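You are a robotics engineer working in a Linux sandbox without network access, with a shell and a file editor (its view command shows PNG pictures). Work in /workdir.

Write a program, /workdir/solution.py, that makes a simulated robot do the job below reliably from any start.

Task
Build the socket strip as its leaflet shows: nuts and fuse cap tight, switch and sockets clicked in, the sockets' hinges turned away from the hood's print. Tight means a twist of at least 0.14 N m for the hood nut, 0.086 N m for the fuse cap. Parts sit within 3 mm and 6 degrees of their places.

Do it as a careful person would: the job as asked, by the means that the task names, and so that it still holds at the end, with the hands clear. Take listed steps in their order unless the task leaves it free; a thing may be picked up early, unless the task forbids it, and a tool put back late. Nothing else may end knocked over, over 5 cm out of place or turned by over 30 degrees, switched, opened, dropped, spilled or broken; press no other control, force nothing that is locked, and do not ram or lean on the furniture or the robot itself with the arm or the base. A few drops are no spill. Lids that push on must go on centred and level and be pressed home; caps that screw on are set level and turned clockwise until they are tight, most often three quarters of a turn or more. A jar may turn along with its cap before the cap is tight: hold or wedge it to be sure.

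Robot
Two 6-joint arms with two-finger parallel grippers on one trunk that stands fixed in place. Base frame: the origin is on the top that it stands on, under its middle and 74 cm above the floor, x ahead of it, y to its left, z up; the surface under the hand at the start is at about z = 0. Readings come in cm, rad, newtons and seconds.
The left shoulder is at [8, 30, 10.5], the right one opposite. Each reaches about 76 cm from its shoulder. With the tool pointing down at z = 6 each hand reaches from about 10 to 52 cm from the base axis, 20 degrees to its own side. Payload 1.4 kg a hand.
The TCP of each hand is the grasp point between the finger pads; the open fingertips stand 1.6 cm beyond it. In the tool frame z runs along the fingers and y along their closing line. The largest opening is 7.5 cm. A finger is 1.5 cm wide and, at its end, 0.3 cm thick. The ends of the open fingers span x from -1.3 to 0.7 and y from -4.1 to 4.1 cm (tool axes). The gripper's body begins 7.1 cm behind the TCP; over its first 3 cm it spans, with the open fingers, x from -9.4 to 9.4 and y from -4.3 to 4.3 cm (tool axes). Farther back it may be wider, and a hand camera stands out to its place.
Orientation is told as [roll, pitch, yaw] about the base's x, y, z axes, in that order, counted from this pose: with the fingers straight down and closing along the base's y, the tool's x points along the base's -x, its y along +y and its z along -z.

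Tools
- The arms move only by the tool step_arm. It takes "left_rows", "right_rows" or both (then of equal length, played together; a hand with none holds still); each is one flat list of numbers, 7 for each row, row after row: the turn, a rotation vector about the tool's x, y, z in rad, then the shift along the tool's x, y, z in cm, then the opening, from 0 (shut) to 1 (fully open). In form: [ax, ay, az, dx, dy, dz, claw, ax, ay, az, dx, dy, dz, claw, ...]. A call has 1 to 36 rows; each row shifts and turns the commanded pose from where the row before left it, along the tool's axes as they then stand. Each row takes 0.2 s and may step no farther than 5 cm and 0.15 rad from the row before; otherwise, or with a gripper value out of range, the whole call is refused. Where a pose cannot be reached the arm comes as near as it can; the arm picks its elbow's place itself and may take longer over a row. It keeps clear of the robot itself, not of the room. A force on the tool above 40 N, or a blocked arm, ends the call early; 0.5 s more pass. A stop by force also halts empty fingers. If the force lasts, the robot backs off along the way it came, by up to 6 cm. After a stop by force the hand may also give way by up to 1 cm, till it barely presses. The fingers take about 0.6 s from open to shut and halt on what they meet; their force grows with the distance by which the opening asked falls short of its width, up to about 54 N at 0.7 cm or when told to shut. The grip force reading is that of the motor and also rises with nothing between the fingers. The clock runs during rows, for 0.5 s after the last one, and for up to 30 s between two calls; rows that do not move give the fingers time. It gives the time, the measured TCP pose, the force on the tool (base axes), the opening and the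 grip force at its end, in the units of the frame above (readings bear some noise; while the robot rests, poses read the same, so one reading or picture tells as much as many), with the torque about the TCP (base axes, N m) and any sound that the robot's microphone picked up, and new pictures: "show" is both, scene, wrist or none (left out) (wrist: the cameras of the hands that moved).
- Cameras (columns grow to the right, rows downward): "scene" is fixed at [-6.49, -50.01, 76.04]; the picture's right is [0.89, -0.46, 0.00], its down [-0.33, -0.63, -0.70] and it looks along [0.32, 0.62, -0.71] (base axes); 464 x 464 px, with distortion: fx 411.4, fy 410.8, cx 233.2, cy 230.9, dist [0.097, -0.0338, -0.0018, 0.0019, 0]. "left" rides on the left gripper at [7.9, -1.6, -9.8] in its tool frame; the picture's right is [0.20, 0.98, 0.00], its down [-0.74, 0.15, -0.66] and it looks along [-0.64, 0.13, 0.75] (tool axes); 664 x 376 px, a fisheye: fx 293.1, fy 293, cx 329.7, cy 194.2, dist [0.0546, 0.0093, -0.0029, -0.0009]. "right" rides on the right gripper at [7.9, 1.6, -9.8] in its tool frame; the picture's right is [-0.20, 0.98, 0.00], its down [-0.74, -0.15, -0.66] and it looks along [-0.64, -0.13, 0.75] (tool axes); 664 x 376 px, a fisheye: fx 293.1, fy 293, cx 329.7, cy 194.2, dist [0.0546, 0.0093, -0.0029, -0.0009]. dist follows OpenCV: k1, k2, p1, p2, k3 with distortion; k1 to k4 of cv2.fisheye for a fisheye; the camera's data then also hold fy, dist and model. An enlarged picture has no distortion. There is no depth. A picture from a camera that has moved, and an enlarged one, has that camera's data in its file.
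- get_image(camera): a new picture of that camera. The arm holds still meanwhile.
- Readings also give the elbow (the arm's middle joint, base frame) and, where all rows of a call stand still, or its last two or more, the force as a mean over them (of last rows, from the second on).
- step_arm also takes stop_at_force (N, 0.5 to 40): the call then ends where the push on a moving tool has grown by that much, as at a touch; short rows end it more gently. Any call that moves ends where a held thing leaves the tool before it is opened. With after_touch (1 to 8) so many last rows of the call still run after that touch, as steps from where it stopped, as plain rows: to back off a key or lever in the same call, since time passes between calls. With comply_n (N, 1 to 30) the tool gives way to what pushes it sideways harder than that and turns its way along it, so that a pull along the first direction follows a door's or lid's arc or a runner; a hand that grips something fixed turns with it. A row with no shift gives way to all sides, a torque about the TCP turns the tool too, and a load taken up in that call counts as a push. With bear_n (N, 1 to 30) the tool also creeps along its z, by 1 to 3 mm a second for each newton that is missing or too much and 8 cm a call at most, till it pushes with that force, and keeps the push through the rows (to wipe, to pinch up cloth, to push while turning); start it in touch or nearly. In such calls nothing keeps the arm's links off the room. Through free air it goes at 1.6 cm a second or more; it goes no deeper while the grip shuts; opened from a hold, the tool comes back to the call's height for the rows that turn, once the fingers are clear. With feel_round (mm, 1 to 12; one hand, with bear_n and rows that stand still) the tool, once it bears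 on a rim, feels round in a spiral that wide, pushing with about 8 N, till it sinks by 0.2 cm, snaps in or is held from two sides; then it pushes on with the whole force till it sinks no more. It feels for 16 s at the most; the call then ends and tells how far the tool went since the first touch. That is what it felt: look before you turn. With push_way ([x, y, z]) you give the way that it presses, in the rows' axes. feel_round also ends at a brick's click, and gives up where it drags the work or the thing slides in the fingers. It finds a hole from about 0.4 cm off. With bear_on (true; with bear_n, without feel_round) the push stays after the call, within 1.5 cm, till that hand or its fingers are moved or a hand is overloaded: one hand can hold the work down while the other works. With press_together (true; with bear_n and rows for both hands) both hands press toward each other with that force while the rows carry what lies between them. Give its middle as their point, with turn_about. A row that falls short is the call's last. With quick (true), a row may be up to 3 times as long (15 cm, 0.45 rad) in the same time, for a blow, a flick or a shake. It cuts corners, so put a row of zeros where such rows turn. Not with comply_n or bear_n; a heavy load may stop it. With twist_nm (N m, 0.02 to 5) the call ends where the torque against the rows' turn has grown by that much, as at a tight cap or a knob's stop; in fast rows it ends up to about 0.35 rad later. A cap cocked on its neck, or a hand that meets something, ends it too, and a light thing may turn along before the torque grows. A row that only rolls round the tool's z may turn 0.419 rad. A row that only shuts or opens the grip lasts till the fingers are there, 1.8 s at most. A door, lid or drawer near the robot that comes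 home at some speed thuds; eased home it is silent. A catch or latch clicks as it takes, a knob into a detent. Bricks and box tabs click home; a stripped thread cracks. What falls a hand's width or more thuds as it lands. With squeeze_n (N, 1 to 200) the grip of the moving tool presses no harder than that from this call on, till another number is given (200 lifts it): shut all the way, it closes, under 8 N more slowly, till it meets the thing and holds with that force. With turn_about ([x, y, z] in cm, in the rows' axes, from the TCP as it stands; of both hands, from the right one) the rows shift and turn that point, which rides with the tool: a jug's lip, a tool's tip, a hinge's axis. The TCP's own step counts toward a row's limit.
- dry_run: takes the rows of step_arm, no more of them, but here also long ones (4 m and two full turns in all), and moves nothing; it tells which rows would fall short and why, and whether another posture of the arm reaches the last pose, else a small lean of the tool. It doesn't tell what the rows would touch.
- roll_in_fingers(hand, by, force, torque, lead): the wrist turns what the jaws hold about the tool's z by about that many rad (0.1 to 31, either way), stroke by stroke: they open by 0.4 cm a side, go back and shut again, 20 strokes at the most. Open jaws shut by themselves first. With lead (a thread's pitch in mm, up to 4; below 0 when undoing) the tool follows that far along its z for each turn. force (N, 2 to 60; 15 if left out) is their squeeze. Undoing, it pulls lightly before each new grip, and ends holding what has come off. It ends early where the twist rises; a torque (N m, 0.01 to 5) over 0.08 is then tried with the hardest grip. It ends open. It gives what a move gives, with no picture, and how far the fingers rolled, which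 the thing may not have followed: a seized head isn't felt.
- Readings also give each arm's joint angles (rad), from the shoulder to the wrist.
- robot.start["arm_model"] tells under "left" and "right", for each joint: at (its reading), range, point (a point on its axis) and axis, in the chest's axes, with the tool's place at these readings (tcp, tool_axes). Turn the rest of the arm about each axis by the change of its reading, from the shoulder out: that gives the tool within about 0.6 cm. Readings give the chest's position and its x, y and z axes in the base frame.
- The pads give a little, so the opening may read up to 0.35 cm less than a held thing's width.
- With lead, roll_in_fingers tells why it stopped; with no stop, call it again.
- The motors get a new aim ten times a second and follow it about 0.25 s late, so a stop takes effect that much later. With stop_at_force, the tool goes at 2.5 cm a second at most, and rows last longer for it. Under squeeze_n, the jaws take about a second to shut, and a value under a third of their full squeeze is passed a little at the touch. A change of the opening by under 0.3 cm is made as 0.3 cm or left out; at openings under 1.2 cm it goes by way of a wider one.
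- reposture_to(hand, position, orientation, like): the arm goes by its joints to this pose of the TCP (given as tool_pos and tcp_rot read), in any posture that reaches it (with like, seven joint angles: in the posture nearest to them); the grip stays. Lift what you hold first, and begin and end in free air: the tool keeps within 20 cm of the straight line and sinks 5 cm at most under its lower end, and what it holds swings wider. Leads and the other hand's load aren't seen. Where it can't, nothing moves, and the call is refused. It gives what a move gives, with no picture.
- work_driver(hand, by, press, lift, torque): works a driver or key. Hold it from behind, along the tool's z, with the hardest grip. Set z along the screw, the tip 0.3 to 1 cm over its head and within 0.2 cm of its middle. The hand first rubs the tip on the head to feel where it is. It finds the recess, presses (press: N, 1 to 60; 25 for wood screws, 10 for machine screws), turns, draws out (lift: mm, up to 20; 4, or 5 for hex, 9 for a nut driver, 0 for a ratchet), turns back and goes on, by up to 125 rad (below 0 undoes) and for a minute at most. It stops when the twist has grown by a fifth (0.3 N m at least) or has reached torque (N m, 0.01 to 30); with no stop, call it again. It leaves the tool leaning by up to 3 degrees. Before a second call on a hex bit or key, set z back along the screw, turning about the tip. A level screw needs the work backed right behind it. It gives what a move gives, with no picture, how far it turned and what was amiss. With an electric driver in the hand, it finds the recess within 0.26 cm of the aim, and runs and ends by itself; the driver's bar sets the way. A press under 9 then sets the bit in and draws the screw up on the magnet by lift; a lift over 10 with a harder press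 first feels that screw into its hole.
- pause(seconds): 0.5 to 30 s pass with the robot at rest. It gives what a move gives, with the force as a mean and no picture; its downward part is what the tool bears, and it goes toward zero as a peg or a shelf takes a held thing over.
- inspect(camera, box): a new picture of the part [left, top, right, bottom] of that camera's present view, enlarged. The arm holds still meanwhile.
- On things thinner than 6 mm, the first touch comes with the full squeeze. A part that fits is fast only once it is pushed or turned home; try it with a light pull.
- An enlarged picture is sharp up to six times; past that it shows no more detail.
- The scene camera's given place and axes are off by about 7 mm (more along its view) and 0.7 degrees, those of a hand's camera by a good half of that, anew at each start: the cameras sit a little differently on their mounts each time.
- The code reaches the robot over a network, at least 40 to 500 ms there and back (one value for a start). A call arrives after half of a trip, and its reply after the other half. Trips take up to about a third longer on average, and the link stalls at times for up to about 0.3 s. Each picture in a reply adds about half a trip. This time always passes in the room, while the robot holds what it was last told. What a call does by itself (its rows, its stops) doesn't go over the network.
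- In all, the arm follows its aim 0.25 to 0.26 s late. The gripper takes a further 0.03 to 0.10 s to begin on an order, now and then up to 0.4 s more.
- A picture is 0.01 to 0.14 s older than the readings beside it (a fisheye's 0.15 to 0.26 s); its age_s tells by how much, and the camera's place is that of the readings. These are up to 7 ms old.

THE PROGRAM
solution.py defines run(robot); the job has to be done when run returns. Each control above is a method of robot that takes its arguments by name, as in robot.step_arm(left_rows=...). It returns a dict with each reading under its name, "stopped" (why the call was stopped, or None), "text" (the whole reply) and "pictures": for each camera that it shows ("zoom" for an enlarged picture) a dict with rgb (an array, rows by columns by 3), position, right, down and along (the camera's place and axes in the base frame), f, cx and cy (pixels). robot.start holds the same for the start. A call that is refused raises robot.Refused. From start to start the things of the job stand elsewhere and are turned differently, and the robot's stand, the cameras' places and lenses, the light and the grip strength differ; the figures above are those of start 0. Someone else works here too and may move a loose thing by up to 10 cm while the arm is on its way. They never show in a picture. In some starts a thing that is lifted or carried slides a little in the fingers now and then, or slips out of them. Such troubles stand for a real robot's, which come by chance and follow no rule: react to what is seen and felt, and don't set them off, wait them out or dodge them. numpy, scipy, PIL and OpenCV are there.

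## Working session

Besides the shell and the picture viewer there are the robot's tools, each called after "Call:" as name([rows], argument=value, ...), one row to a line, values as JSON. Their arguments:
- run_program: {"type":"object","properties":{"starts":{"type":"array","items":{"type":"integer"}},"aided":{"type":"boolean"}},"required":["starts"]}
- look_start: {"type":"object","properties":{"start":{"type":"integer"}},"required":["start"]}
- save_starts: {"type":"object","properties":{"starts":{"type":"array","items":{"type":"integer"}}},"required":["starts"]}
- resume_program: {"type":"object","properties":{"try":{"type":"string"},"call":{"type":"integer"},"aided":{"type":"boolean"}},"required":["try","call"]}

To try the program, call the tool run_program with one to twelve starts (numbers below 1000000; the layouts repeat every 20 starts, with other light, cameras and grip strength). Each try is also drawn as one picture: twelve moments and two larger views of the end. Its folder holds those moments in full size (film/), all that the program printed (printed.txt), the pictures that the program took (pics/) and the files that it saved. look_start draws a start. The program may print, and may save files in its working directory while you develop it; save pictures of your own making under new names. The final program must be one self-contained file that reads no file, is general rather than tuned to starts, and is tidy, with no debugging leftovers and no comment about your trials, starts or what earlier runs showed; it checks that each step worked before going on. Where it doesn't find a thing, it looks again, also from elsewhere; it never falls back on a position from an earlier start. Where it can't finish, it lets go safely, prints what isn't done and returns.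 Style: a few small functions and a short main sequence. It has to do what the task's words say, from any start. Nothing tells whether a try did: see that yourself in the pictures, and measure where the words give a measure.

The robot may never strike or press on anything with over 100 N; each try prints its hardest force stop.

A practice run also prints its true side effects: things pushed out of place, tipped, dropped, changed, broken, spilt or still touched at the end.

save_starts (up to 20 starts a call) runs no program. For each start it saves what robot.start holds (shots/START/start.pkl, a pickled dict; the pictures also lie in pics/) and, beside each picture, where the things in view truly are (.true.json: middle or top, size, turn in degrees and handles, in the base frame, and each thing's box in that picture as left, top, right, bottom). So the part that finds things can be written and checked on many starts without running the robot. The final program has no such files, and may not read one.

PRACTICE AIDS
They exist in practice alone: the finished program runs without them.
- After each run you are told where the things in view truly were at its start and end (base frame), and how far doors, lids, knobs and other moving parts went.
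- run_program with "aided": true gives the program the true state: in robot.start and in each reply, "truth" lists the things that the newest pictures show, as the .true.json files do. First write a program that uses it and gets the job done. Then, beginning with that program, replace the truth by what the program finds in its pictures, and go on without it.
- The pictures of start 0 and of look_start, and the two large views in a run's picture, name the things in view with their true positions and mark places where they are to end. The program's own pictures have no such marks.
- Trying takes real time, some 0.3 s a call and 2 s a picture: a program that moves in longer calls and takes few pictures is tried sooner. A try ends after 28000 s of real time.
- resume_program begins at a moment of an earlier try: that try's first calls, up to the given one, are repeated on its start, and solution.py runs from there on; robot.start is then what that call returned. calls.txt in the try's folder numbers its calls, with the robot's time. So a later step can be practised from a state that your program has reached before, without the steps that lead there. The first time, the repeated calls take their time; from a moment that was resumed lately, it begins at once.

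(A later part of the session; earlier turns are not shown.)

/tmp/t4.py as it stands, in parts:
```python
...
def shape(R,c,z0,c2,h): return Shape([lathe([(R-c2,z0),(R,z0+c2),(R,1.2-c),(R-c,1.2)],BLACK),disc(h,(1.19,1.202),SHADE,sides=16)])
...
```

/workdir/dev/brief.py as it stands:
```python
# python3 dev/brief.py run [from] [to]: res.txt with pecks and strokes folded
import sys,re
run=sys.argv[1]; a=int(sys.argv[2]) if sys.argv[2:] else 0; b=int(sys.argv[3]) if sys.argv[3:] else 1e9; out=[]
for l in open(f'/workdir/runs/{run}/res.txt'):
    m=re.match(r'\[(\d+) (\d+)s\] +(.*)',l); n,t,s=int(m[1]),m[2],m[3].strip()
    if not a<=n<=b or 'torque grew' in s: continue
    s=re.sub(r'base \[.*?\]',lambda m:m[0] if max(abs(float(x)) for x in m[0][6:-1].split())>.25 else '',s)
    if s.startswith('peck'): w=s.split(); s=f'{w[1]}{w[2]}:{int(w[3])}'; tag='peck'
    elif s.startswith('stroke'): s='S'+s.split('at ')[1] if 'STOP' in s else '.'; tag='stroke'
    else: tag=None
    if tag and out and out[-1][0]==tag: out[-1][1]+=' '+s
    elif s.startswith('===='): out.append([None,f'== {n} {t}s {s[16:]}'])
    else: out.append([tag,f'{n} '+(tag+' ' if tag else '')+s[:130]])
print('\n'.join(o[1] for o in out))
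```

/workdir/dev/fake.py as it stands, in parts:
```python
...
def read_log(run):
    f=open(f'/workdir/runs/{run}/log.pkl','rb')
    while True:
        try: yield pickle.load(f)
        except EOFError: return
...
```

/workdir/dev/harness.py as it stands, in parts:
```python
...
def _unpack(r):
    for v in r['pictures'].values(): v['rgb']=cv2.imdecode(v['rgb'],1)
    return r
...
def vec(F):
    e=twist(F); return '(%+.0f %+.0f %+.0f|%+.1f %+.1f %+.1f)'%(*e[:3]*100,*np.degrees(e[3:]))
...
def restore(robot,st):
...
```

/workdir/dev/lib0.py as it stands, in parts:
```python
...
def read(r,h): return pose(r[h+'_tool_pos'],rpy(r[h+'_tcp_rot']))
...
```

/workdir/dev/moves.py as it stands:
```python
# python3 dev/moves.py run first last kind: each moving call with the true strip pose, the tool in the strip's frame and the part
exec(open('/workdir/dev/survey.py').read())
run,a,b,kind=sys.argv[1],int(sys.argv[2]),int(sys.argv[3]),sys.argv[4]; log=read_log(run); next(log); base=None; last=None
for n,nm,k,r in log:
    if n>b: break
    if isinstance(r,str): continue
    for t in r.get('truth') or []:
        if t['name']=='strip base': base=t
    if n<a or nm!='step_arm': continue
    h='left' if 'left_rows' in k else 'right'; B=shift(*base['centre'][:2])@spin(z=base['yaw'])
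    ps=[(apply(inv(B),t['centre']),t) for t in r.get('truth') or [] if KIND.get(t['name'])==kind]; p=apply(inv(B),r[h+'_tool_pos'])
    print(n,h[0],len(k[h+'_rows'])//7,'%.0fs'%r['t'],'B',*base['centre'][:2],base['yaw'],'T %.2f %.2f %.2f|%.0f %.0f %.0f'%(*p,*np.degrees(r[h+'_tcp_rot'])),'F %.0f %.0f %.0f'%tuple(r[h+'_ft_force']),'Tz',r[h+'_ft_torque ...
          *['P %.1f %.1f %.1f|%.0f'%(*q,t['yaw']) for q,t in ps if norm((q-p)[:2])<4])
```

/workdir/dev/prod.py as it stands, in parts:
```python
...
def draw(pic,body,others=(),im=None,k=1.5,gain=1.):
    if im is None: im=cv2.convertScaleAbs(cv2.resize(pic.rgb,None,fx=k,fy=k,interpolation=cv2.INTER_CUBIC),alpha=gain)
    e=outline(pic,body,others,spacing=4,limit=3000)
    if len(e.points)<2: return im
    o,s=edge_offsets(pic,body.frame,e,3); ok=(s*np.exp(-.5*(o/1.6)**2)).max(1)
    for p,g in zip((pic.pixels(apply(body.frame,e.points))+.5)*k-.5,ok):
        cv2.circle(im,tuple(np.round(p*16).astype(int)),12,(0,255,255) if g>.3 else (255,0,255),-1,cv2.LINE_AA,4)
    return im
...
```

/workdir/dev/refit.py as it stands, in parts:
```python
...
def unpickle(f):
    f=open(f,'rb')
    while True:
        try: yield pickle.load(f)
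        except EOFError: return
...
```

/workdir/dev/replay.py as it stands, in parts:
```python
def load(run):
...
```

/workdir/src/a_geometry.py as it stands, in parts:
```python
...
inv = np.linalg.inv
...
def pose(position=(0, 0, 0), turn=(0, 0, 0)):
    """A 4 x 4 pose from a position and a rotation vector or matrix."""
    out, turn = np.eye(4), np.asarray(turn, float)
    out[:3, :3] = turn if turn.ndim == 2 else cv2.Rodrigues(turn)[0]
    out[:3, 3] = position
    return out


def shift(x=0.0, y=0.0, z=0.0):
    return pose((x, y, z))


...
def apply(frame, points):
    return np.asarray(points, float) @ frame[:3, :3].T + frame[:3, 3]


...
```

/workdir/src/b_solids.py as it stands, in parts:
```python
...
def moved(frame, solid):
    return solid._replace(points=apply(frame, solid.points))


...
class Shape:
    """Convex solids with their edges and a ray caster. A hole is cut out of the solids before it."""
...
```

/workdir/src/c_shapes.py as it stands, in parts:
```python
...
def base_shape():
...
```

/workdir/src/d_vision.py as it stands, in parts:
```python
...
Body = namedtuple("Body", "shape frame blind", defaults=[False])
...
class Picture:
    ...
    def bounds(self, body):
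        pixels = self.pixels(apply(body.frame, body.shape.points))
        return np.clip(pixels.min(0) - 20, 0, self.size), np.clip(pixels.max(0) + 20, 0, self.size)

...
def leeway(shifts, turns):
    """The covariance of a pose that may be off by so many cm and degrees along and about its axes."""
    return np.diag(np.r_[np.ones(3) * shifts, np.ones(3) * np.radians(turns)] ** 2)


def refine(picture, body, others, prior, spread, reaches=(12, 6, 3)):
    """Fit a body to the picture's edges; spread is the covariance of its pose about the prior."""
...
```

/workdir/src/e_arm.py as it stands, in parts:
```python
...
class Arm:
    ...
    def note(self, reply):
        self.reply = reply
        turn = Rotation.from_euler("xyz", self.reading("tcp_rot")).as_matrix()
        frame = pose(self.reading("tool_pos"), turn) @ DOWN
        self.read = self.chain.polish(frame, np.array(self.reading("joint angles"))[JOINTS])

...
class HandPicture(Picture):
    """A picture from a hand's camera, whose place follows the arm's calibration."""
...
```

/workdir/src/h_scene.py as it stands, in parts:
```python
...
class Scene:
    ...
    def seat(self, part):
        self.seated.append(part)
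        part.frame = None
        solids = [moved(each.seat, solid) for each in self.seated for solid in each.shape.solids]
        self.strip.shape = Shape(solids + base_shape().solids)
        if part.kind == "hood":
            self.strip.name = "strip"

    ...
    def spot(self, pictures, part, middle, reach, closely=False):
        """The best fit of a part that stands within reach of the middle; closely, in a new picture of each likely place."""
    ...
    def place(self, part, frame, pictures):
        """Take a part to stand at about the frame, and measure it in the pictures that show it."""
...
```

```bash
cd /workdir && export OMP_NUM_THREADS=1 && python3 dev/moves.py 040_start211 585 661 switch
```

```text
585 l 1 1477s B 32.2 11.4 -84.0 T -1.64 8.75 2.86|1 -14 30 F -0 -0 -0 Tz 0.02 w 3.2  P -1.0 8.8 1.8|-151
586 l 1 1478s B 32.2 11.4 -84.0 T -1.63 8.74 2.86|1 -14 30 F 0 0 -1 Tz -0.03 w 4.0  P -0.8 8.7 1.4|-147
587 l 8 1481s B 32.2 11.4 -84.0 T -1.81 8.59 4.61|1 -13 30 F -0 0 -2 Tz 0.04 w 4.0  P -0.8 8.6 1.4|-149
589 l 10 1484s B 32.2 11.4 -84.0 T -1.31 9.19 5.40|2 4 31 F 2 -1 1 Tz 0.01 w 4.7  P -0.8 8.6 1.4|-149
591 l 1 1490s B 32.2 11.4 -84.0 T -1.27 9.05 3.69|1 4 32 F 1 -0 1 Tz -0.06 w 4.7  P -0.8 8.6 1.4|-149
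592 l 9 1492s B 32.2 11.4 -84.0 T -1.47 8.80 3.04|2 5 32 F 1 -0 -0 Tz 0.01 w 4.7  P -0.8 8.6 1.4|-149
593 l 1 1494s B 32.2 11.4 -84.0 T -1.49 8.81 3.04|2 5 32 F 0 -0 -0 Tz 0.02 w 3.2  P -0.8 8.6 1.4|-149
594 l 8 1496s B 32.2 11.4 -84.0 T -1.60 8.63 9.59|3 5 32 F -2 -1 -1 Tz -0.01 w 3.2  P -0.9 8.4 7.8|-149
596 l 13 1500s B 32.2 11.4 -84.0 T -6.32 -0.01 7.80|5 0 95 F 0 -1 1 Tz 0.03 w 3.2  P -5.7 -0.1 6.3|-86
598 l 36 1511s B 32.3 11.4 -85.0 T -6.69 -0.04 6.31|6 1 96 F -3 1 -2 Tz 0.01 w 3.2  P -6.2 -0.1 4.8|-84
599 l 1 1512s B 32.3 11.4 -85.0 T -6.69 -0.01 6.31|6 1 96 F 1 0 -1 Tz -0.01 w 3.2  P -6.2 -0.1 4.8|-84
601 l 13 1519s B 32.3 11.4 -85.0 T -6.66 -0.10 5.70|5 1 96 F 1 1 1 Tz -0.03 w 3.2  P -6.2 -0.1 4.2|-85
602 l 1 1520s B 32.3 11.4 -85.0 T -6.68 -0.09 5.70|5 1 96 F -0 0 1 Tz -0.02 w 3.2  P -6.2 -0.1 4.2|-85
603 l 1 1521s B 32.3 11.4 -85.0 T -6.67 -0.09 5.70|5 1 96 F -2 0 -0 Tz 0.0 w 4.0  P -6.2 -0.1 3.9|-85
604 l 7 1523s B 32.3 11.4 -85.0 T -6.71 -0.29 7.08|5 1 96 F -2 2 -3 Tz -0.01 w 4.0  P -6.2 -0.1 3.9|-85
606 l 1 1527s B 32.3 11.4 -85.0 T -6.69 -0.21 5.99|6 1 96 F 1 0 1 Tz -0.02 w 4.0  P -6.2 -0.1 3.9|-85
607 l 1 1528s B 32.2 11.4 -84.0 T -6.70 -0.01 5.85|6 1 96 F -0 1 3 Tz -0.02 w 3.17  P -6.2 0.1 3.9|-85
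608 l 1 1529s B 32.2 11.4 -84.0 T -6.70 -0.02 5.80|6 1 96 F 1 1 2 Tz 0.03 w 4.18  P -6.2 0.1 3.9|-85
609 l 8 1532s B 32.2 11.4 -84.0 T -6.74 -0.08 7.75|6 0 96 F -2 0 -1 Tz 0.02 w 4.18  P -6.2 0.1 3.9|-85
610 l 4 1533s B 32.2 11.4 -84.0 T -6.86 -0.28 8.55|7 0 96 F -0 -1 -3 Tz -0.01 w 4.18  P -6.2 0.1 3.9|-85
611 l 18 1538s B 32.2 11.4 -84.0 T -23.21 -2.93 19.44|-3 -24 14 F 1 -1 -2 Tz 0.01 w 4.18 
613 r 28 1545s B 32.2 11.4 -84.0 T -2.02 -5.61 15.08|-6 16 178 F -1 -6 -2 Tz 0.0 w 7.5 
615 l 19 1552s B 32.2 11.4 -84.0 T -6.87 0.02 7.07|6 0 96 F 1 -1 1 Tz -0.01 w 4.18  P -6.2 0.1 3.9|-85
617 l 1 1556s B 32.2 11.4 -84.0 T -6.70 -0.21 5.94|6 1 96 F -3 2 -0 Tz -0.02 w 4.18  P -6.2 0.1 3.9|-85
618 l 9 1559s B 32.2 11.4 -84.0 T -6.73 -0.18 5.80|6 1 96 F -5 1 -1 Tz -0.03 w 4.18  P -6.2 0.1 3.9|-85
619 l 9 1562s B 32.2 11.4 -84.0 T -6.73 0.01 5.88|6 1 96 F 1 -2 0 Tz 0.0 w 4.18  P -6.2 0.1 3.9|-85
620 l 1 1563s B 32.0 11.4 -84.0 T -6.64 0.27 5.93|6 1 96 F 1 -1 0 Tz -0.03 w 2.76  P -6.2 0.1 3.9|-85
621 l 1 1564s B 32.0 11.4 -84.0 T -6.61 0.32 5.92|5 1 96 F 1 -1 -0 Tz 0.0 w 3.76  P -6.2 0.1 3.9|-84
622 l 7 1567s B 32.0 11.4 -84.0 T -6.59 0.24 7.59|6 1 96 F -3 1 -3 Tz -0.03 w 3.76  P -6.2 0.1 3.9|-85
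623 l 4 1568s B 32.0 11.4 -84.0 T -6.62 0.04 8.41|7 0 96 F -0 1 -1 Tz 0.0 w 3.76  P -6.2 0.1 3.9|-85
624 l 18 1573s B 32.0 11.4 -84.0 T -23.55 -2.63 19.72|-3 -25 14 F 0 -0 -3 Tz 0.0 w 3.76 
626 r 4 1574s B 32.0 11.4 -84.0 T -2.33 -5.42 15.49|-6 16 179 F -2 -6 -3 Tz 0.02 w 7.5 
628 l 19 1582s B 32.0 11.4 -84.0 T -6.69 0.35 7.23|6 0 96 F -1 1 2 Tz -0.03 w 4.06  P -6.2 0.1 3.9|-85
630 l 1 1585s B 32.0 11.4 -84.0 T -6.57 0.09 6.12|5 1 96 F 4 0 0 Tz 0.04 w 4.06  P -6.2 0.1 3.9|-85
631 l 1 1587s B 32.1 11.4 -84.0 T -6.59 -0.05 6.07|5 1 96 F 3 1 1 Tz -0.04 w 2.29  P -6.2 -0.0 3.9|-85
632 l 7 1588s B 32.1 11.4 -84.0 T -7.04 -0.34 5.45|6 -1 96 F 1 1 26 Tz 0.01 w 2.29  P -6.2 -0.0 3.8|-85
634 l 3 1590s B 32.1 11.4 -84.0 T -6.65 0.04 5.96|5 1 96 F -1 1 -3 Tz -0.02 w 2.29  P -6.2 -0.0 3.8|-85
635 l 1 1591s B 32.1 11.4 -84.0 T -6.64 0.03 5.98|5 1 96 F -2 0 -2 Tz 0.03 w 3.1  P -6.2 -0.0 3.8|-85
636 l 7 1593s B 32.1 11.4 -84.0 T -6.26 0.55 8.43|4 3 97 F 0 -0 -2 Tz 0.04 w 3.1  P -6.2 -0.0 3.8|-85
637 l 4 1595s B 32.1 11.4 -84.0 T -5.90 0.89 9.31|3 4 97 F 0 -1 -1 Tz -0.01 w 3.1  P -6.2 -0.0 3.8|-85
638 l 18 1600s B 32.1 11.4 -84.0 T -23.31 -2.61 19.81|-6 -27 16 F 1 -2 -2 Tz 0.07 w 3.1 
640 r 4 1601s B 32.1 11.4 -84.0 T -2.56 -5.64 15.48|-6 16 179 F -1 -6 -4 Tz 0.01 w 7.5 
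642 l 19 1608s B 32.1 11.4 -84.0 T -6.01 0.77 8.37|3 3 97 F 0 1 1 Tz -0.03 w 3.98  P -6.2 -0.0 3.8|-85
644 l 2 1612s B 32.1 11.4 -84.0 T -6.16 0.70 7.12|3 3 97 F 2 -1 2 Tz 0.05 w 3.98  P -6.2 -0.0 3.8|-85
645 l 9 1615s B 32.1 11.4 -84.0 T -6.22 0.71 6.93|3 3 98 F 2 -0 0 Tz 0.02 w 3.98  P -6.2 -0.0 3.8|-85
646 l 9 1618s B 32.1 11.4 -84.0 T -6.22 0.60 6.48|4 2 97 F 3 -0 1 Tz 0.02 w 3.98  P -6.2 -0.0 3.8|-85
647 l 6 1620s B 32.1 11.4 -84.0 T -5.92 1.03 8.57|2 4 98 F 2 -1 0 Tz 0.03 w 3.98  P -6.2 -0.0 3.8|-85
648 l 4 1621s B 32.1 11.4 -84.0 T -5.67 1.36 9.68|1 6 98 F -2 -0 -1 Tz 0.0 w 3.98  P -6.2 -0.0 3.8|-85
649 l 18 1626s B 32.1 11.4 -84.0 T -23.62 -2.62 19.90|-6 -27 16 F 1 -2 -2 Tz 0.04 w 3.98 
651 r 4 1628s B 32.1 11.4 -84.0 T -2.69 -5.53 15.80|-7 17 179 F -1 0 1 Tz -0.04 w 7.5 
653 l 19 1634s B 32.1 11.4 -84.0 T -6.07 0.84 8.45|3 3 97 F -1 1 1 Tz -0.04 w 3.98  P -6.2 -0.0 3.8|-85
655 l 2 1638s B 32.1 11.4 -84.0 T -6.05 0.73 7.21|3 3 97 F 3 1 2 Tz -0.04 w 3.98  P -6.2 -0.0 3.8|-85
656 l 9 1641s B 32.1 11.4 -84.0 T -6.04 0.80 7.00|3 3 97 F 0 1 -0 Tz -0.03 w 3.98  P -6.2 -0.0 3.8|-85
657 l 9 1643s B 32.1 11.4 -84.0 T -6.34 0.37 6.50|4 2 97 F 1 -1 1 Tz -0.02 w 3.98  P -6.2 -0.0 3.8|-85
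658 l 6 1645s B 32.1 11.4 -84.0 T -5.87 0.96 8.89|3 4 97 F -1 0 -1 Tz 0.01 w 3.98  P -6.2 -0.0 3.8|-85
659 l 4 1647s B 32.1 11.4 -84.0 T -5.61 1.26 9.57|2 6 98 F -1 -1 -2 Tz 0.04 w 3.98  P -6.2 -0.0 3.8|-85
660 l 18 1651s B 32.1 11.4 -84.0 T -23.44 -2.75 20.12|-6 -27 16 F 0 -2 -4 Tz 0.04 w 3.98 
661 r 28 1658s B 32.1 11.4 -84.0 T 45.74 -10.02 22.57|-1 -36 -11 F 2 0 3 Tz 0.04 w 7.5 
```

```bash
cd /workdir && export OMP_NUM_THREADS=1 && python3 dev/brief.py 040_start213 150 215; python3 dev/moves.py 040_start213 195 215 hood; for s in 202 203 206 209 210 211 214 216 217 218; do echo $s $(python3 dev/brief.py 040_start$s | awk '/^==.*hood/{f=1} /^==.*nut/{f=0} f' | grep -E "peck|FAIL" | tr '\n' ' '); done
```

```text
150 peck +14-19:96
151 sight (-2 +2 +93|-0.7 +0.3 -0.9)  w 2.64
152 peck -9-5:64 -18-8:64 -13-0:63 -14-10:64 -18-9:62 -20-18:60 -9-18:62 -16+3:64 -23-12:63 -11-17:62 -24-13:62
166 seating (-0 -1 -1|+0.5 -2.1 +0.5) 
== 166 373s block
169 pick block (28.5 51.1 0.0|175) left cost 2.8 yaw 270 tilt 0 lean 0 to (31.2 37.3 0.8|94)
174 grip off (+2 -3 +3|+0.4 +0.0 +0.1) w 1.69
176 sight (+11 +25 +146|-0.1 +0.3 +0.7)  w 1.69
178 peck -0+5:40
179 sight (-3 +10 +42|+0.4 -0.1 -0.6)  w 1.69
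181 peck -6+5:-2
182 sight (-4 +0 -0|-0.6 -0.2 -0.5)  w 1.69
186 seating (-6 -5 -8|-0.8 +1.1 -0.1) 
== 186 426s hood
189 ELSEWHERE hood (42.1 31.2 0.0|-85) -> (41.5 27.2 0.0|-89)
192 pick hood (41.5 27.2 0.0|-89) left cost 0.6 yaw 0 tilt 0 lean 0 to (31.7 31.0 2.2|-86)
198 grip off (-1 -1 +18|+0.2 -0.3 -0.0) w 5.97
200 sight (+153 -786 +572|-0.4 +0.0 -0.1) base [-0.5  1.5] w 5.97
203 peck +7+13:182 -3-16:181 -4+5:122 +3+4:54 +3+2:38 +2+2:37 +4-7:38 +17+11:24 +20+8:12
== 214 500s nut
195 l 9 446s B 32.4 31.8 -86.0 T 6.12 9.36 3.24|3 1 -85 F -0 0 -0 Tz 0.03 w 7.39  P 6.1 9.7 1.9|-89
196 l 1 447s B 32.4 31.8 -86.0 T 6.10 9.38 3.25|3 1 -85 F 1 0 -0 Tz -0.01 w 5.97  P 6.1 9.6 1.9|-89
197 l 8 450s B 32.4 31.8 -86.0 T 5.97 9.18 9.88|2 1 -85 F -0 0 -2 Tz 0.02 w 5.97  P 6.0 9.4 8.5|-89
199 l 7 454s B 32.4 31.8 -86.0 T 1.64 -8.15 9.40|2 0 -82 F 4 0 -0 Tz -0.02 w 5.97  P 1.5 -8.0 8.0|-86
201 l 4 459s B 32.4 31.8 -86.0 T -0.03 -0.51 9.33|2 1 -82 F -4 -0 -2 Tz 0.01 w 5.97  P 0.3 -0.3 8.0|-86
202 l 14 463s B 32.4 31.8 -86.0 T 0.02 -0.46 6.12|2 1 -82 F -0 -0 -0 Tz -0.02 w 5.97  P 0.3 -0.3 4.8|-86
203 l 13 466s B 32.4 31.8 -86.0 T -0.03 -0.26 5.52|3 1 -82 F -0 -0 6 Tz -0.03 w 5.97  P 0.2 -0.1 4.2|-86
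204 l 13 470s B 32.4 31.8 -86.0 T -0.14 -0.52 5.50|3 1 -82 F -0 -1 7 Tz -0.01 w 5.97  P 0.1 -0.3 4.2|-86
205 l 13 473s B 32.3 31.8 -86.0 T -0.15 -0.23 4.92|3 1 -82 F 1 0 0 Tz 0.02 w 5.97  P -0.0 0.0 3.6|-86
206 l 13 477s B 32.3 31.8 -86.0 T -0.07 -0.22 4.23|2 1 -82 F 1 0 0 Tz -0.06 w 5.97  P 0.1 -0.0 2.9|-86
207 l 13 480s B 32.3 31.8 -86.0 T -0.07 -0.26 4.07|3 1 -82 F 0 0 5 Tz -0.02 w 5.97  P 0.1 -0.1 2.8|-86
208 l 13 484s B 32.3 31.7 -86.0 T -0.17 -0.24 4.06|2 1 -82 F 0 0 5 Tz 0.01 w 5.97  P -0.0 -0.1 2.8|-86
209 l 13 487s B 32.2 31.7 -86.0 T -0.15 -0.24 4.08|3 1 -82 F 0 0 4 Tz -0.02 w 5.97  P -0.0 -0.1 2.8|-86
210 l 13 491s B 32.3 31.7 -86.0 T -0.02 -0.15 3.93|2 1 -82 F 1 2 3 Tz -0.06 w 5.97  P 0.1 -0.0 2.6|-86
211 l 13 494s B 32.3 31.6 -86.0 T -0.10 -0.19 3.82|3 1 -82 F -3 1 4 Tz -0.02 w 5.97  P -0.0 0.0 2.5|-86
212 l 1 496s B 32.3 31.6 -86.0 T -0.12 -0.20 3.87|3 1 -82 F 1 -0 1 Tz 0.01 w 5.97  P -0.0 0.0 2.5|-86
213 l 1 497s B 32.3 31.6 -86.0 T -0.13 -0.20 3.86|3 1 -82 F 0 1 -1 Tz 0.05 w 7.47  P -0.0 0.0 2.5|-86
214 l 11 500s B 32.3 31.6 -86.0 T -0.21 -0.43 6.69|2 1 -82 F -0 -0 -2 Tz 0.02 w 7.47  P -0.0 0.0 2.5|-86
202 189 peck -3-8:114 -2-9:50 +3-11:52 +2-7:51 +11-21:55 +8-10:52 -7-14:54 +13-14:1
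203 203 peck +4-2:130 +4-4:56 +6+0:38 -2+0:6
206 194 peck +12+8:187 +10+10:187 -14-2:126 -11-5:51 -2+2:38 -4+4:38 -6-2:38 -2+5:37 -18-5:39 +1-13:41 -21+3:45 -16-11:47 +4-4:7
209 224 peck -9-2:137 +5-2:78 +17-1:46 +22-1:45 +22-1:45 +26-9:43 +29-9:42 +11-13:43 +39-17:45 +23-2:-10
210 204 peck +10+1:165 +4+0:155 +8+2:145 +2+1:145 -1-15:92 -12-25:53 -14-25:46 -22-21:44 -14-35:46 -8-22:43 -21-23:45 +8-37:46 -28-15:25 -29-14:22 -31-12:22 -20-18:23 -12-5:-4
211 270 peck +9-0:138 +10-8:60 +10-2:55 +4+5:0
214 197 peck +11+3:194 -8-11:115 +2-12:60 +4-9:55 +3-5:50 +13-20:53 +22-9:6
216 194 peck +2-3:121 +2-11:59 +1-7:57 -1-3:59 +8-18:60 +8-10:56 -0-15:58 +21-29:59 +3-6:13
217 176 peck +3+3:168 +2+3:136 +4-7:78 -1-11:62 -1+1:40 +5+3:32 -16+8:8
218 192 peck +11+6:197 +6+0:198 -8+1:118 +9+0:64 +8+5:47 +14+4:39 +19+0:38 +23+1:31 +18+10:31 +13-4:1
```

```bash
cd /workdir && export OMP_NUM_THREADS=1 && cat dev/show.py dev/fits.py dev/refit.py; ls runs/040_start213/film | tail -5; tail -3 runs/040_start213/printed.txt; python3 dev/show.py 040_start213 1 1.3 1 247
```

```text
# python3 dev/show.py run cols scale gamma n n n ... : pictures of a run's log
exec(open('/workdir/dev/survey.py').read())
run,cols,scale,gamma,*ns=sys.argv[1:]; ns=[int(n) for n in ns]; log=read_log(run); next(log); ims={}
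for n,nm,k,r in log:
    if n in ns: ims[n]=(255*(_unpack(r)['pictures']['zoom']['rgb']/255.)**float(gamma)).astype('uint8'); cv2.putText(ims[n],str(n),(4,20),0,.7,(255,255,0),2)
    if n>=max(ns): break
mont([ims[n] for n in ns],int(cols),scale=float(scale))
# python3 dev/fits.py run cols scale n n n : overlays side by side in /tmp/a.png
import cv2,numpy as np,sys
run,cols,sc,*ns=sys.argv[1:]; cols=int(cols); ims=[]
for n in ns:
    r=run
    if ':' in n: r,n=n.split(':'); r=run[:9]+r
    im=cv2.imread(f'/workdir/runs/{r}/fit{int(n):04d}.jpg'); im=cv2.resize(im,None,fx=float(sc),fy=float(sc),interpolation=cv2.INTER_AREA); cv2.putText(im,n,(4,18),0,.6,(0,255,255),2); ims.append(im)
ims+=[ims[0]*0]*(-len(ims)%cols)
cv2.imwrite('/tmp/a.png',np.vstack([np.hstack(ims[i:i+cols]) for i in range(0,len(ims),cols)]))
# offline: the fits of a run with their pictures and the scene as it stood
exec(open('/workdir/dev/survey.py').read())
def unpickle(f):
    f=open(f,'rb')
    while True:
        try: yield pickle.load(f)
        except EOFError: return
def records(run,want=lambda r:True):
    """yields record, scene, picture, body"""
    log=read_log(run); start=_unpack(next(log))
    class R: pass
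    R.start=start
    if 'arm_model' not in start or 'left' not in start['pictures']: R.start=pickle.load(open('/workdir/shots/0/start.pkl','rb'))
    scene=Scene(R); arms={a.hand:a for a in scene.arms}; P=scene.parts; n=-1
    for r in unpickle(f'/workdir/runs/{run}/fits.pkl'):
        if not want(r): continue
        while n<r['n']:
            n,nm,k,reply=next(log)
            if not isinstance(reply,str) and 'left_tool_pos' in reply:
                for a in scene.arms: a.note(reply)
        if 'zoom' in reply['pictures'] and reply['pictures']['zoom']['rgb'].ndim<3: _unpack(reply)
        for p,s in zip(P,r['seats']): p.seat=s
        for i in r['seated']:
            if P[i] not in scene.seated: scene.seat(P[i])
        for p,f in zip(P,r['frames']): p.frame=f
        A=arms[r['hand']]
        for a in scene.arms: a.load=None
        A.load=P[r['load']] if r['load'] else None; A.grip=r['grip']; A.tool_at=lambda q,t=r['tool']:t; A.mount=inv(r['tool'])@r['eye']; A.reply=dict(A.reply,**{A.hand+'_gripper_width':r['width']})
        pic=HandPicture(A,reply['pictures']['zoom']); pic.n=n
        same=[p for p in P if p.name==r['name'] and p not in scene.seated]
        part=A.load if A.load in same else min(same,key=lambda p:99 if p.frame is None else norm((p.frame-r['prior'])[:3,3]))
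        r['part']=part
        yield r,scene,pic,Body(part.shape,r['prior'])
07_256s.png
08_316s.png
09_406s.png
10_508s.png
11_607s.png
nut: no hand can take the nut
nut: no hand can take the nut
Stopped: the nut could not be fitted. Not fitted: nut, nut, fuse, cap, switch, socket, socket, socket
```

View /tmp/a.png

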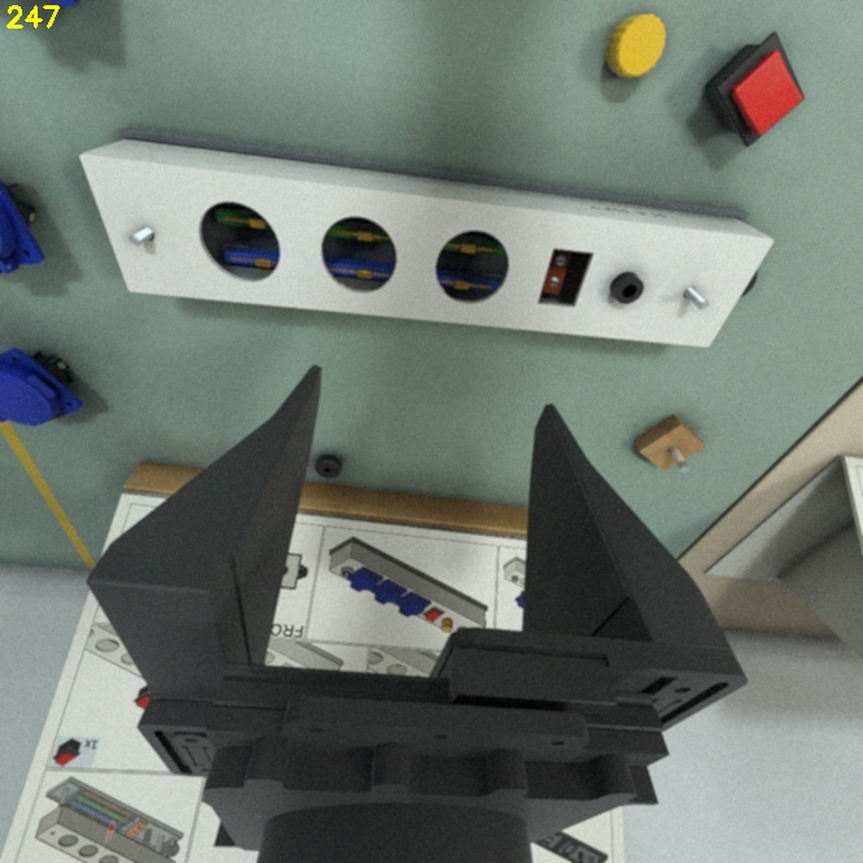

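```bash
cd /workdir && export OMP_NUM_THREADS=1 && cat src/d_vision.py | sed -n 1,190p
```

```text
# ---------------------------------------------------------------- fitting shapes to pictures

Body = namedtuple("Body", "shape frame blind", defaults=[False])
Outline = namedtuple("Outline", "points normals contrast")
Fit = namedtuple("Fit", "frame quality count info")
# Shares of a shape's edges, lengthwise and across, that a picture bears out.
FAINT, FAIR, GOOD, SURE = 0.18, 0.25, 0.35, 0.45
VIVID = np.float32(2.5 * np.eye(3) - 0.5)  # hue counts for more than brightness, which shadows change


def vivid(colours):
    """Colours on a scale on which edges keep most of their size in shadow."""
    return 185 * np.log(np.float32(colours) + 60) @ VIVID


class Picture:
    """An enlarged picture with its pinhole camera."""

    def __init__(self, data, frame):
        self.frame, self.rgb = frame, data["rgb"]
        self.f, self.centre = data["f"], np.array([data["cx"], data["cy"]])
        self.size = np.array(self.rgb.shape[1::-1])

    @property
    def eye(self):
        return self.frame[:3, 3]

    def pixels(self, points):
        seen = apply(inv(self.frame), points)
        return self.centre + self.f * seen[..., :2] / np.maximum(seen[..., 2:], 0.5)

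    def rays(self, pixels):
        flat = (pixels - self.centre) / self.f
        return np.c_[flat, np.ones(len(flat))] @ self.frame[:3, :3].T

    def bounds(self, body):
        pixels = self.pixels(apply(body.frame, body.shape.points))
        return np.clip(pixels.min(0) - 20, 0, self.size), np.clip(pixels.max(0) + 20, 0, self.size)

    def holds(self, pixels, margin=4):
        return ((pixels > margin) & (pixels < self.size - 1 - margin)).all(-1)

    @functools.lru_cache(6)
    def gradients(self, step=1):
        """Colour steps across and down the picture shrunk by step, in grey levels of a sharp edge."""
        gain = np.float32(130 / np.clip(np.median(self.rgb), 70, 190))
        smooth = cv2.GaussianBlur(vivid(gain * self.rgb), (0, 0), 0.9 * step)[::step, ::step]
        return [cv2.Sobel(smooth, -1, *way, scale=0.42) for way in ((1, 0), (0, 1))]

    def steps(self, edges, pixels):
        """The colour step of the expected kind across each outline point, for each of a row of pixels."""
        across, down = (cv2.remap(g, np.float32(pixels), None, cv2.INTER_LINEAR) for g in self.gradients())
        steps = across * edges.normals[:, None, :1] + down * edges.normals[:, None, 1:]
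        return np.einsum("nsc,nc->ns", steps, edges.contrast / norm(edges.contrast, axis=1, keepdims=True))


def outline(picture, body, others, spacing=5.0, limit=900):
    """Points on a body's visible edges, with the colour step that is expected across each."""
    shape, frame = body.shape, body.frame
    ends = shape.drawn_edges(apply(inv(frame), picture.eye))
    tips = picture.pixels(apply(frame, shape.points[ends]))
    length = np.minimum(norm(tips[:, 1] - tips[:, 0], axis=1), 2500)
    total = np.r_[0, np.cumsum(length)]
    marks = np.arange(spacing / 2, total[-1], spacing)
    edge = np.searchsorted(total, marks) - 1
    ends, along = ends[edge], (marks - total[edge]) / length[edge]
    run = shape.points[ends[:, 1]] - shape.points[ends[:, 0]]
    points = shape.points[ends[:, 0]] + along[:, None] * run
    pixels = picture.pixels(apply(frame, points))
    depth = apply(inv(picture.frame) @ frame, points)[:, 2]
    keep = np.flatnonzero(picture.holds(pixels) & (depth > 2))
    if len(keep) > 2 * limit:
        keep = keep[np.linspace(0, len(keep) - 1, 2 * limit).astype(int)]
    run, points, pixels, depth = (a[keep] for a in (run, points, pixels, depth))
    normals = (picture.pixels(apply(frame, points + 1e-3 * run)) - pixels)[:, ::-1] * [1, -1]
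    normals /= norm(normals, axis=1, keepdims=True) + 1e-12
    rays = picture.rays(np.vstack([pixels, pixels - 1.5 * normals, pixels + 1.5 * normals]))
    nearest, colour = np.full(len(rays), 1e5), np.tile(np.array(MAT, float), (len(rays), 1))
    for each in [body, *others]:
        met, shade = each.shape.cast(each.frame, picture.eye, rays)
        colour[met < nearest] = np.nan if each.blind else shade[met < nearest]
        nearest = np.minimum(nearest, met)
    _, before, after = vivid(colour).reshape(3, -1, 3)
    contrast = np.nan_to_num(after - before)
    seen = (nearest[:len(points)] > depth - 0.04) & (norm(contrast, axis=1) > 24)
    return Outline(*(a[seen] for a in (points, normals, contrast)))


def importance(edges):
    return np.minimum(norm(edges.contrast, axis=1) / 150, 1)


def agreement(step, expected):
    """How well a measured colour step bears out an edge of the expected size, from 0 to 1."""
    return np.tanh(np.maximum(step, 0) / (10 + 0.25 * expected)) ** 2


def edge_offsets(picture, frame, edges, reach):
    """Offsets and strengths of the matching colour steps across each outline point."""
    offsets = np.arange(-reach - 1, reach + 2, dtype=float)
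    pixels = picture.pixels(apply(frame, edges.points))
    profile = picture.steps(edges, pixels[:, None] + offsets[:, None] * edges.normals[:, None])
    low, mid, high = profile[:, :-2], profile[:, 1:-1], profile[:, 2:]
    peak = (mid > low) & (mid >= high)
    fine = np.where(peak, 0.5 * (low - high) / np.minimum(low - 2 * mid + high, -1e-6), 0)
    return offsets[1:-1] + fine, peak * agreement(mid, norm(edges.contrast, axis=1, keepdims=True))


def edge_rates(picture, frame, edges):
    """Pixels that each outline point moves across its edge for a twist of the body in its own frame."""
    relative = inv(picture.frame) @ frame
    seen = apply(relative, edges.points)
    inward = -(edges.normals * seen[:, :2]).sum(1) / seen[:, 2]
    pull = (np.c_[edges.normals, inward] * picture.f / seen[:, 2:]) @ relative[:3, :3]
    return np.c_[pull, np.cross(edges.points, pull)]


def bearings(edges, rates):
    """How much each outline point tells of the body's place along its x and along its y."""
    return importance(edges) * (rates[:, :2].T / norm(rates[:, :3], axis=1)) ** 2


def nearest_edges(offsets, strength, moved_by, width):
    """For each outline point, the way to the edge that most likely is its own, and the trust in it."""
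    gaps = offsets - moved_by[:, None]
    weight = strength * np.exp(-0.5 * (gaps / width) ** 2)
    total = weight.sum(1)
    return (weight * gaps).sum(1) / (total + 1e-9), total / (total + 0.25)


def best(fits):
    return max(fits, key=lambda fit: fit.quality)


def leeway(shifts, turns):
    """The covariance of a pose that may be off by so many cm and degrees along and about its axes."""
    return np.diag(np.r_[np.ones(3) * shifts, np.ones(3) * np.radians(turns)] ** 2)


def refine(picture, body, others, prior, spread, reaches=(12, 6, 3)):
    """Fit a body to the picture's edges; spread is the covariance of its pose about the prior."""
    frame, stiffness = body.frame, inv(spread)
    for reach in reaches:
        edges = outline(picture, body._replace(frame=frame), others)
        if len(edges.points) < 8:
            return Fit(frame, 0.0, 0, stiffness)
        offsets, strength = edge_offsets(picture, frame, edges, reach)
        rates, step = edge_rates(picture, frame, edges), np.zeros(6)
        drift = twist(inv(prior) @ frame)
        for width in np.geomspace(0.6 * reach, max(0.2 * reach, 0.8), 6):
            gaps, trust = nearest_edges(offsets, strength, rates @ step, width)
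            weight = trust * importance(edges) / (8 * (0.3 + 0.2 * width) ** 2)
            info = rates.T @ (weight[:, None] * rates) + stiffness
            step += np.linalg.solve(info, rates.T @ (weight * gaps) - stiffness @ (drift + step))
        frame = frame @ pose(step[:3], step[3:])
    slack = np.clip(0.03 * picture.f / norm(frame[:3, 3] - picture.eye), 1.6, 3)
    near = np.exp(-0.5 * ((offsets - (rates @ step)[:, None]) / slack) ** 2)
    weights = bearings(edges, rates)
    return Fit(frame, min(weights @ (strength * near).max(1) / (weights.sum(1) + 0.5)), len(near), info)


def scan(picture, body, others, reach):
    """The frame that the best shift along its length, by up to reach cm, gives a body."""
    edges, offsets = outline(picture, body, others), np.linspace(-reach, reach, int(80 * reach) + 1)
    if len(edges.points) < 8:
        return body.frame
    steps = picture.steps(edges, picture.pixels(apply(body.frame, edges.points[:, None] + np.outer(offsets, [1, 0, 0]))))
    weights = bearings(edges, edge_rates(picture, body.frame, edges))[0]
    return body.frame @ shift(offsets[np.argmax(weights @ agreement(steps, norm(edges.contrast, axis=1, keepdims=True)))])


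def slide(picture, body, others, reach, step=3):
    """The frame that the best shift across the picture, by up to reach cm, gives a body."""
    edges = outline(picture, body, others, spacing=2.0 * step, limit=200)
    if len(edges.points) < 8:
        return body.frame
    points = apply(body.frame, edges.points)
    depth = np.median(apply(inv(picture.frame), points)[:, 2])
    span = int(reach * picture.f / depth / step) + 1
    field = np.pad(np.dstack(picture.gradients(step)), ((span, span + 1), (span, span + 1), (0, 0)))
    size = norm(edges.contrast, axis=1)
    weight = importance(edges)
    probes = (edges.normals[:, :, None] * (edges.contrast / size[:, None])[:, None]).reshape(-1, 6)
    score = np.zeros((2 * span + 1,) * 2, np.float32)
    corners = np.round(picture.pixels(points) / step).astype(int)
    for (u, v), probe, expected, w in zip(corners, probes.astype(np.float32), size, weight):
        score += w * agreement(field[v:v + 2 * span + 1, u:u + 2 * span + 1] @ probe, np.float32(expected))
    v, u = np.unravel_index(score.argmax(), score.shape)
    way = picture.frame[:3, :2] @ (np.array([u, v]) - span) * step * depth / picture.f
    return shift(*way) @ body.frame
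```

```bash
cd /workdir && export OMP_NUM_THREADS=1 && cat > /tmp/h1.py <<'E'
exec(open('/workdir/dev/refit.py').read())
def pics(run,ns):
    """pictures n with the scene of the nearest earlier state"""
    import glob
    st=sorted(int(f.split('state')[1][:-4]) for f in glob.glob(f'/workdir/runs/{run}/state*.pkl'))
    s=pickle.load(open(f'/workdir/runs/{run}/state{max(x for x in st if x<=min(ns))}.pkl','rb'))
    log=read_log(run); next(log)
    class R: start=s['start']
    scene=restore(R,s)
    for n,nm,k,r in log:
        if n>max(ns): break
        if isinstance(r,str): continue
        if 'left_tool_pos' in r:
            for a in scene.arms: a.note(r)
        if n in ns:
            a=[a for a in scene.arms if a.hand==k['camera']][0]; a.load=None
            yield n,scene,HandPicture(a,_unpack(r)['pictures']['zoom'])
if __name__=='__main__':
  for run,ns in(('040_start213',[247,278,309]),('040_start209',[346,381]),('040_start211',[614,627,641])):
    for n,scene,p in pics(run,ns):
        hood=[q for q in scene.kit if q.kind=='hood'][0]
        scene.place(scene.strip,scene.spot([p],scene.strip,scene.strip.frame[:3,3],6).frame,[p])
        S=scene.strip.frame; shape=scene.strip.shape; scene.strip.frame=None
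        f=refine(p,Body(hood.shape,S@hood.seat),[p.fingers,Body(base_shape(),S)],S@hood.seat,leeway(.4,[4,2,1]))
        out=[]
        for lo,hi,roll in((0,0,0),(1,0,0),(0,1,0),(1,1,0),(.5,.5,5),(.5,.5,-5)):
            H=hood.seat@shift(z=.3*(lo+hi)+3.7)@pose(turn=(np.radians(roll),.6*(lo-hi)/31.6,0))@shift(z=-3.7)
            sh=Shape([moved(H,s) for s in hood.shape.solids]+base_shape().solids); fr=f.frame@inv(H)
            out.append(refine(p,Body(sh,fr),[p.fingers],fr,leeway(.3,1)).quality)
        print(run,n,vec(inv(S@hood.seat)@f.frame),np.round(out,3)); scene.strip.frame=S
E
python3 /tmp/h1.py
```

```text
040_start213 247 (-2 -11 +24|-0.5 -0.8 -0.4) [0.532 0.509 0.501 0.505 0.545 0.712]
040_start213 278 (+2 -11 +21|-0.6 -0.8 -0.4) [0.524 0.517 0.517 0.511 0.54  0.719]
040_start213 309 (-0 -10 +19|-0.6 -0.7 -0.3) [0.521 0.523 0.519 0.513 0.544 0.726]
040_start209 346 (-0 -4 -1|-0.7 -0.0 -0.0) [0.527 0.507 0.499 0.516 0.538 0.694]
040_start209 381 (-0 -2 -2|-0.6 -0.0 +0.0) [0.547 0.526 0.527 0.516 0.548 0.706]
040_start211 614 (+1 -1 +13|-0.4 +0.3 +0.0) [0.666 0.648 0.645 0.664 0.668 0.658]
040_start211 627 (+0 -1 +10|-0.4 +0.1 +0.0) [0.64  0.647 0.673 0.659 0.649 0.674]
040_start211 641 (-0 -2 +7|-0.4 +0.1 +0.0) [0.641 0.635 0.644 0.624 0.631 0.625]
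```

```bash
cd /workdir && export OMP_NUM_THREADS=1 && cp /tmp/h1.py dev/statepics.py && cat > /tmp/h2.py <<'E'
__name__='x'; exec(open('/workdir/dev/statepics.py').read())
ims=[]
for run,ns in(('040_start213',[247]),('040_start209',[346])):
    for n,scene,p in pics(run,ns):
        hood=[q for q in scene.kit if q.kind=='hood'][0]
        scene.place(scene.strip,scene.spot([p],scene.strip,scene.strip.frame[:3,3],6).frame,[p])
        S=scene.strip.frame
        f=refine(p,Body(hood.shape,S@hood.seat),[p.fingers,Body(base_shape(),S)],S@hood.seat,leeway(.4,[4,2,1]))
        sh=Shape([moved(hood.seat,s) for s in hood.shape.solids]+base_shape().solids); fr=f.frame@inv(hood.seat)
        f=refine(p,Body(sh,fr),[p.fingers],fr,leeway(.3,1)); b=Body(sh,f.frame); lo,hi=(p.bounds(b)); k=2.4
        im=draw(p,b,[p.fingers],k=k); lo=(lo*k).astype(int); hi=(hi*k).astype(int); ims.append(im[lo[1]:hi[1],lo[0]:hi[0]])
W=max(i.shape[1] for i in ims); cv2.imwrite('/tmp/a.png',np.vstack([np.pad(i,((0,0),(0,W-i.shape[1]),(0,0))) for i in ims])[...,::-1])
E
python3 /tmp/h2.py
```

```text
(no output)
```

View /tmp/a.png

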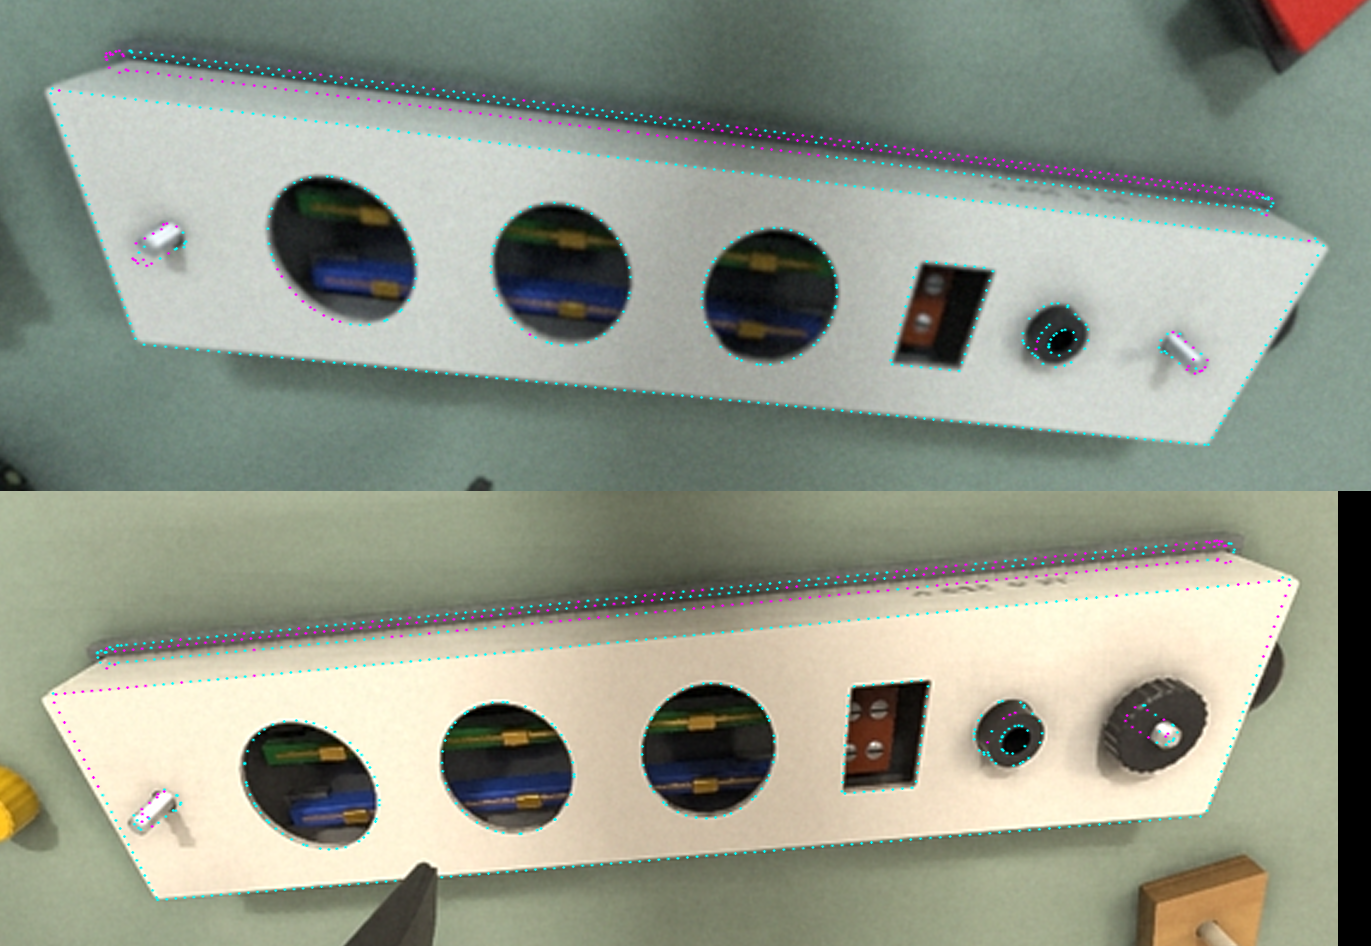

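```bash
cd /workdir && export OMP_NUM_THREADS=1 && for s in 202 203 206 209 210 211 213 214 216 217 218; do echo $s $(python3 dev/brief.py 040_start$s | awk '/^==.*hood/{f=1} /^==.*nut/{f=0} f' | grep -E "grip off|sight|pick" | cut -c1-90| tr '\n' ' '); done; cat > /tmp/h3.py <<'E'
exec(open('/workdir/dev/refit.py').read())
for s in (202,203,206,209,210,211,214,216,217,218):
    out=[]
    for r in unpickle(f'/workdir/runs/040_start{s}/fits.pkl'):
        if r['name']=='strip' and r['load'] and r['why'].startswith('look_at_seat') and len(r['seated'])in(6,7):
            if out and out[-1][0]==len(r['seated']): continue
            x=r['seats'][r['load']][0,3]; out.append((len(r['seated']),'z@nut %.2f far %.2f pitch %.1f q%.2f'%(apply(r['frame'],(x,0,4.1))[2]-4.1,apply(r['frame'],(-x,0,4.1))[2]-4.1,np.degrees(r['frame'][2,0]),r['q'])))
    print(s,*[o[1] for o in out],sep=' | ')
E
python3 /tmp/h3.py
```

```text
202 179 pick hood (46.6 12.4 0.0|80) left cost 2.0 yaw 0 tilt 0 lean 0 to (33.2 15.0 2.2|-95) 184 grip off (+6 -2 -0|+0.2 +0.2 +0.3) w 5.98 186 sight (-32 -808 +590|-1.1 +0.6 +0.4) w 5.98
203 193 pick hood (45.2 18.2 0.0|-78) left cost 1.4 yaw 0 tilt 0 lean 0 to (32.5 19.3 2.2|-86) 198 grip off (-4 -2 -1|+0.2 -0.1 +0.1) w 5.98 200 sight (-31 -810 +591|-0.9 +1.1 +0.3) w 5.98
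206 184 pick hood (44.1 9.4 0.0|-87) left cost 1.9 yaw 0 tilt 0 lean 0 to (31.9 11.2 2.2|-86) 189 grip off (-10 -1 -1|+0.5 -0.2 +0.1) w 5.97 191 sight (+149 -788 +579|+0.4 +0.7 -0.3) base [-0.2 1.6] w 5.97
209 214 pick hood (46.1 25.9 0.0|-97) left cost 0.8 yaw 0 tilt 0 lean 0 to (33.0 31.1 2.2|-96) 219 grip off (+4 +0 +3|+0.4 -0.3 -0.0) w 5.97 221 sight (+21 -820 +612|-0.8 -0.2 -0.4) w 5.97
210 178 pick hood (48.0 -2.5 0.0|-98) right cost 2.4 yaw 180 tilt 20 lean 0 to (31.0 -10.5 0.0 184 grip off (-15 -1 +4|+0.0 +0.3 +0.0) w 5.98 193 pick hood (30.7 -10.7 0.0|-150) left cost 1.9 yaw 0 tilt 0 lean 0 to (31.1 11.5 2.2|-9 199 grip off (+14 +2 +34|+0.9 -0.4 -0.2) w 5.97 201 sight (+9 -808 +596|-0.2 +0.7 -0.4) w 5.97
211 260 pick hood (40.0 14.8 0.0|-87) left cost 1.2 yaw 0 tilt 0 lean 0 to (31.9 11.8 2.2|-89) 265 grip off (-11 -1 -3|+0.2 +0.1 +0.0) w 5.98 267 sight (+10 -819 +573|-0.7 +0.7 -0.3) w 5.98
213 192 pick hood (41.5 27.2 0.0|-89) left cost 0.6 yaw 0 tilt 0 lean 0 to (31.7 31.0 2.2|-86) 198 grip off (-1 -1 +18|+0.2 -0.3 -0.0) w 5.97 200 sight (+153 -786 +572|-0.4 +0.0 -0.1) base [-0.5 1.5] w 5.97
214 187 pick hood (44.8 11.2 0.0|-86) left cost 1.5 yaw 0 tilt 0 lean 0 to (32.2 12.4 2.2|-88) 192 grip off (-6 +0 +11|+0.6 -0.2 +0.1) w 5.98 194 sight (-34 -810 +565|-0.7 +0.9 -0.1) w 5.98
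216 184 pick hood (43.2 12.5 0.0|-100) left cost 0.7 yaw 0 tilt 0 lean 0 to (30.5 12.0 2.2|-90 189 grip off (-3 -0 +12|+0.4 -0.1 +0.2) w 5.97 191 sight (-12 -793 +586|-0.6 +0.6 -0.0) w 5.97
217 166 pick hood (46.4 16.3 0.0|86) left cost 0.8 yaw 0 tilt 0 lean 0 to (34.0 21.6 2.2|-90) 171 grip off (+9 +0 -4|+0.1 +0.2 +0.0) w 5.97 173 sight (-14 -797 +596|-0.5 +0.6 +0.9) w 5.97
218 182 pick hood (46.7 9.9 0.0|-86) left cost 1.5 yaw 0 tilt 0 lean 0 to (31.6 11.8 2.2|-90) 187 grip off (-6 +2 +17|+0.3 -0.4 +0.0) w 5.98 189 sight (-3 -786 +576|-0.5 +1.7 +0.1) w 5.98
202
203
206
209
210
211
214
216
217
218
```

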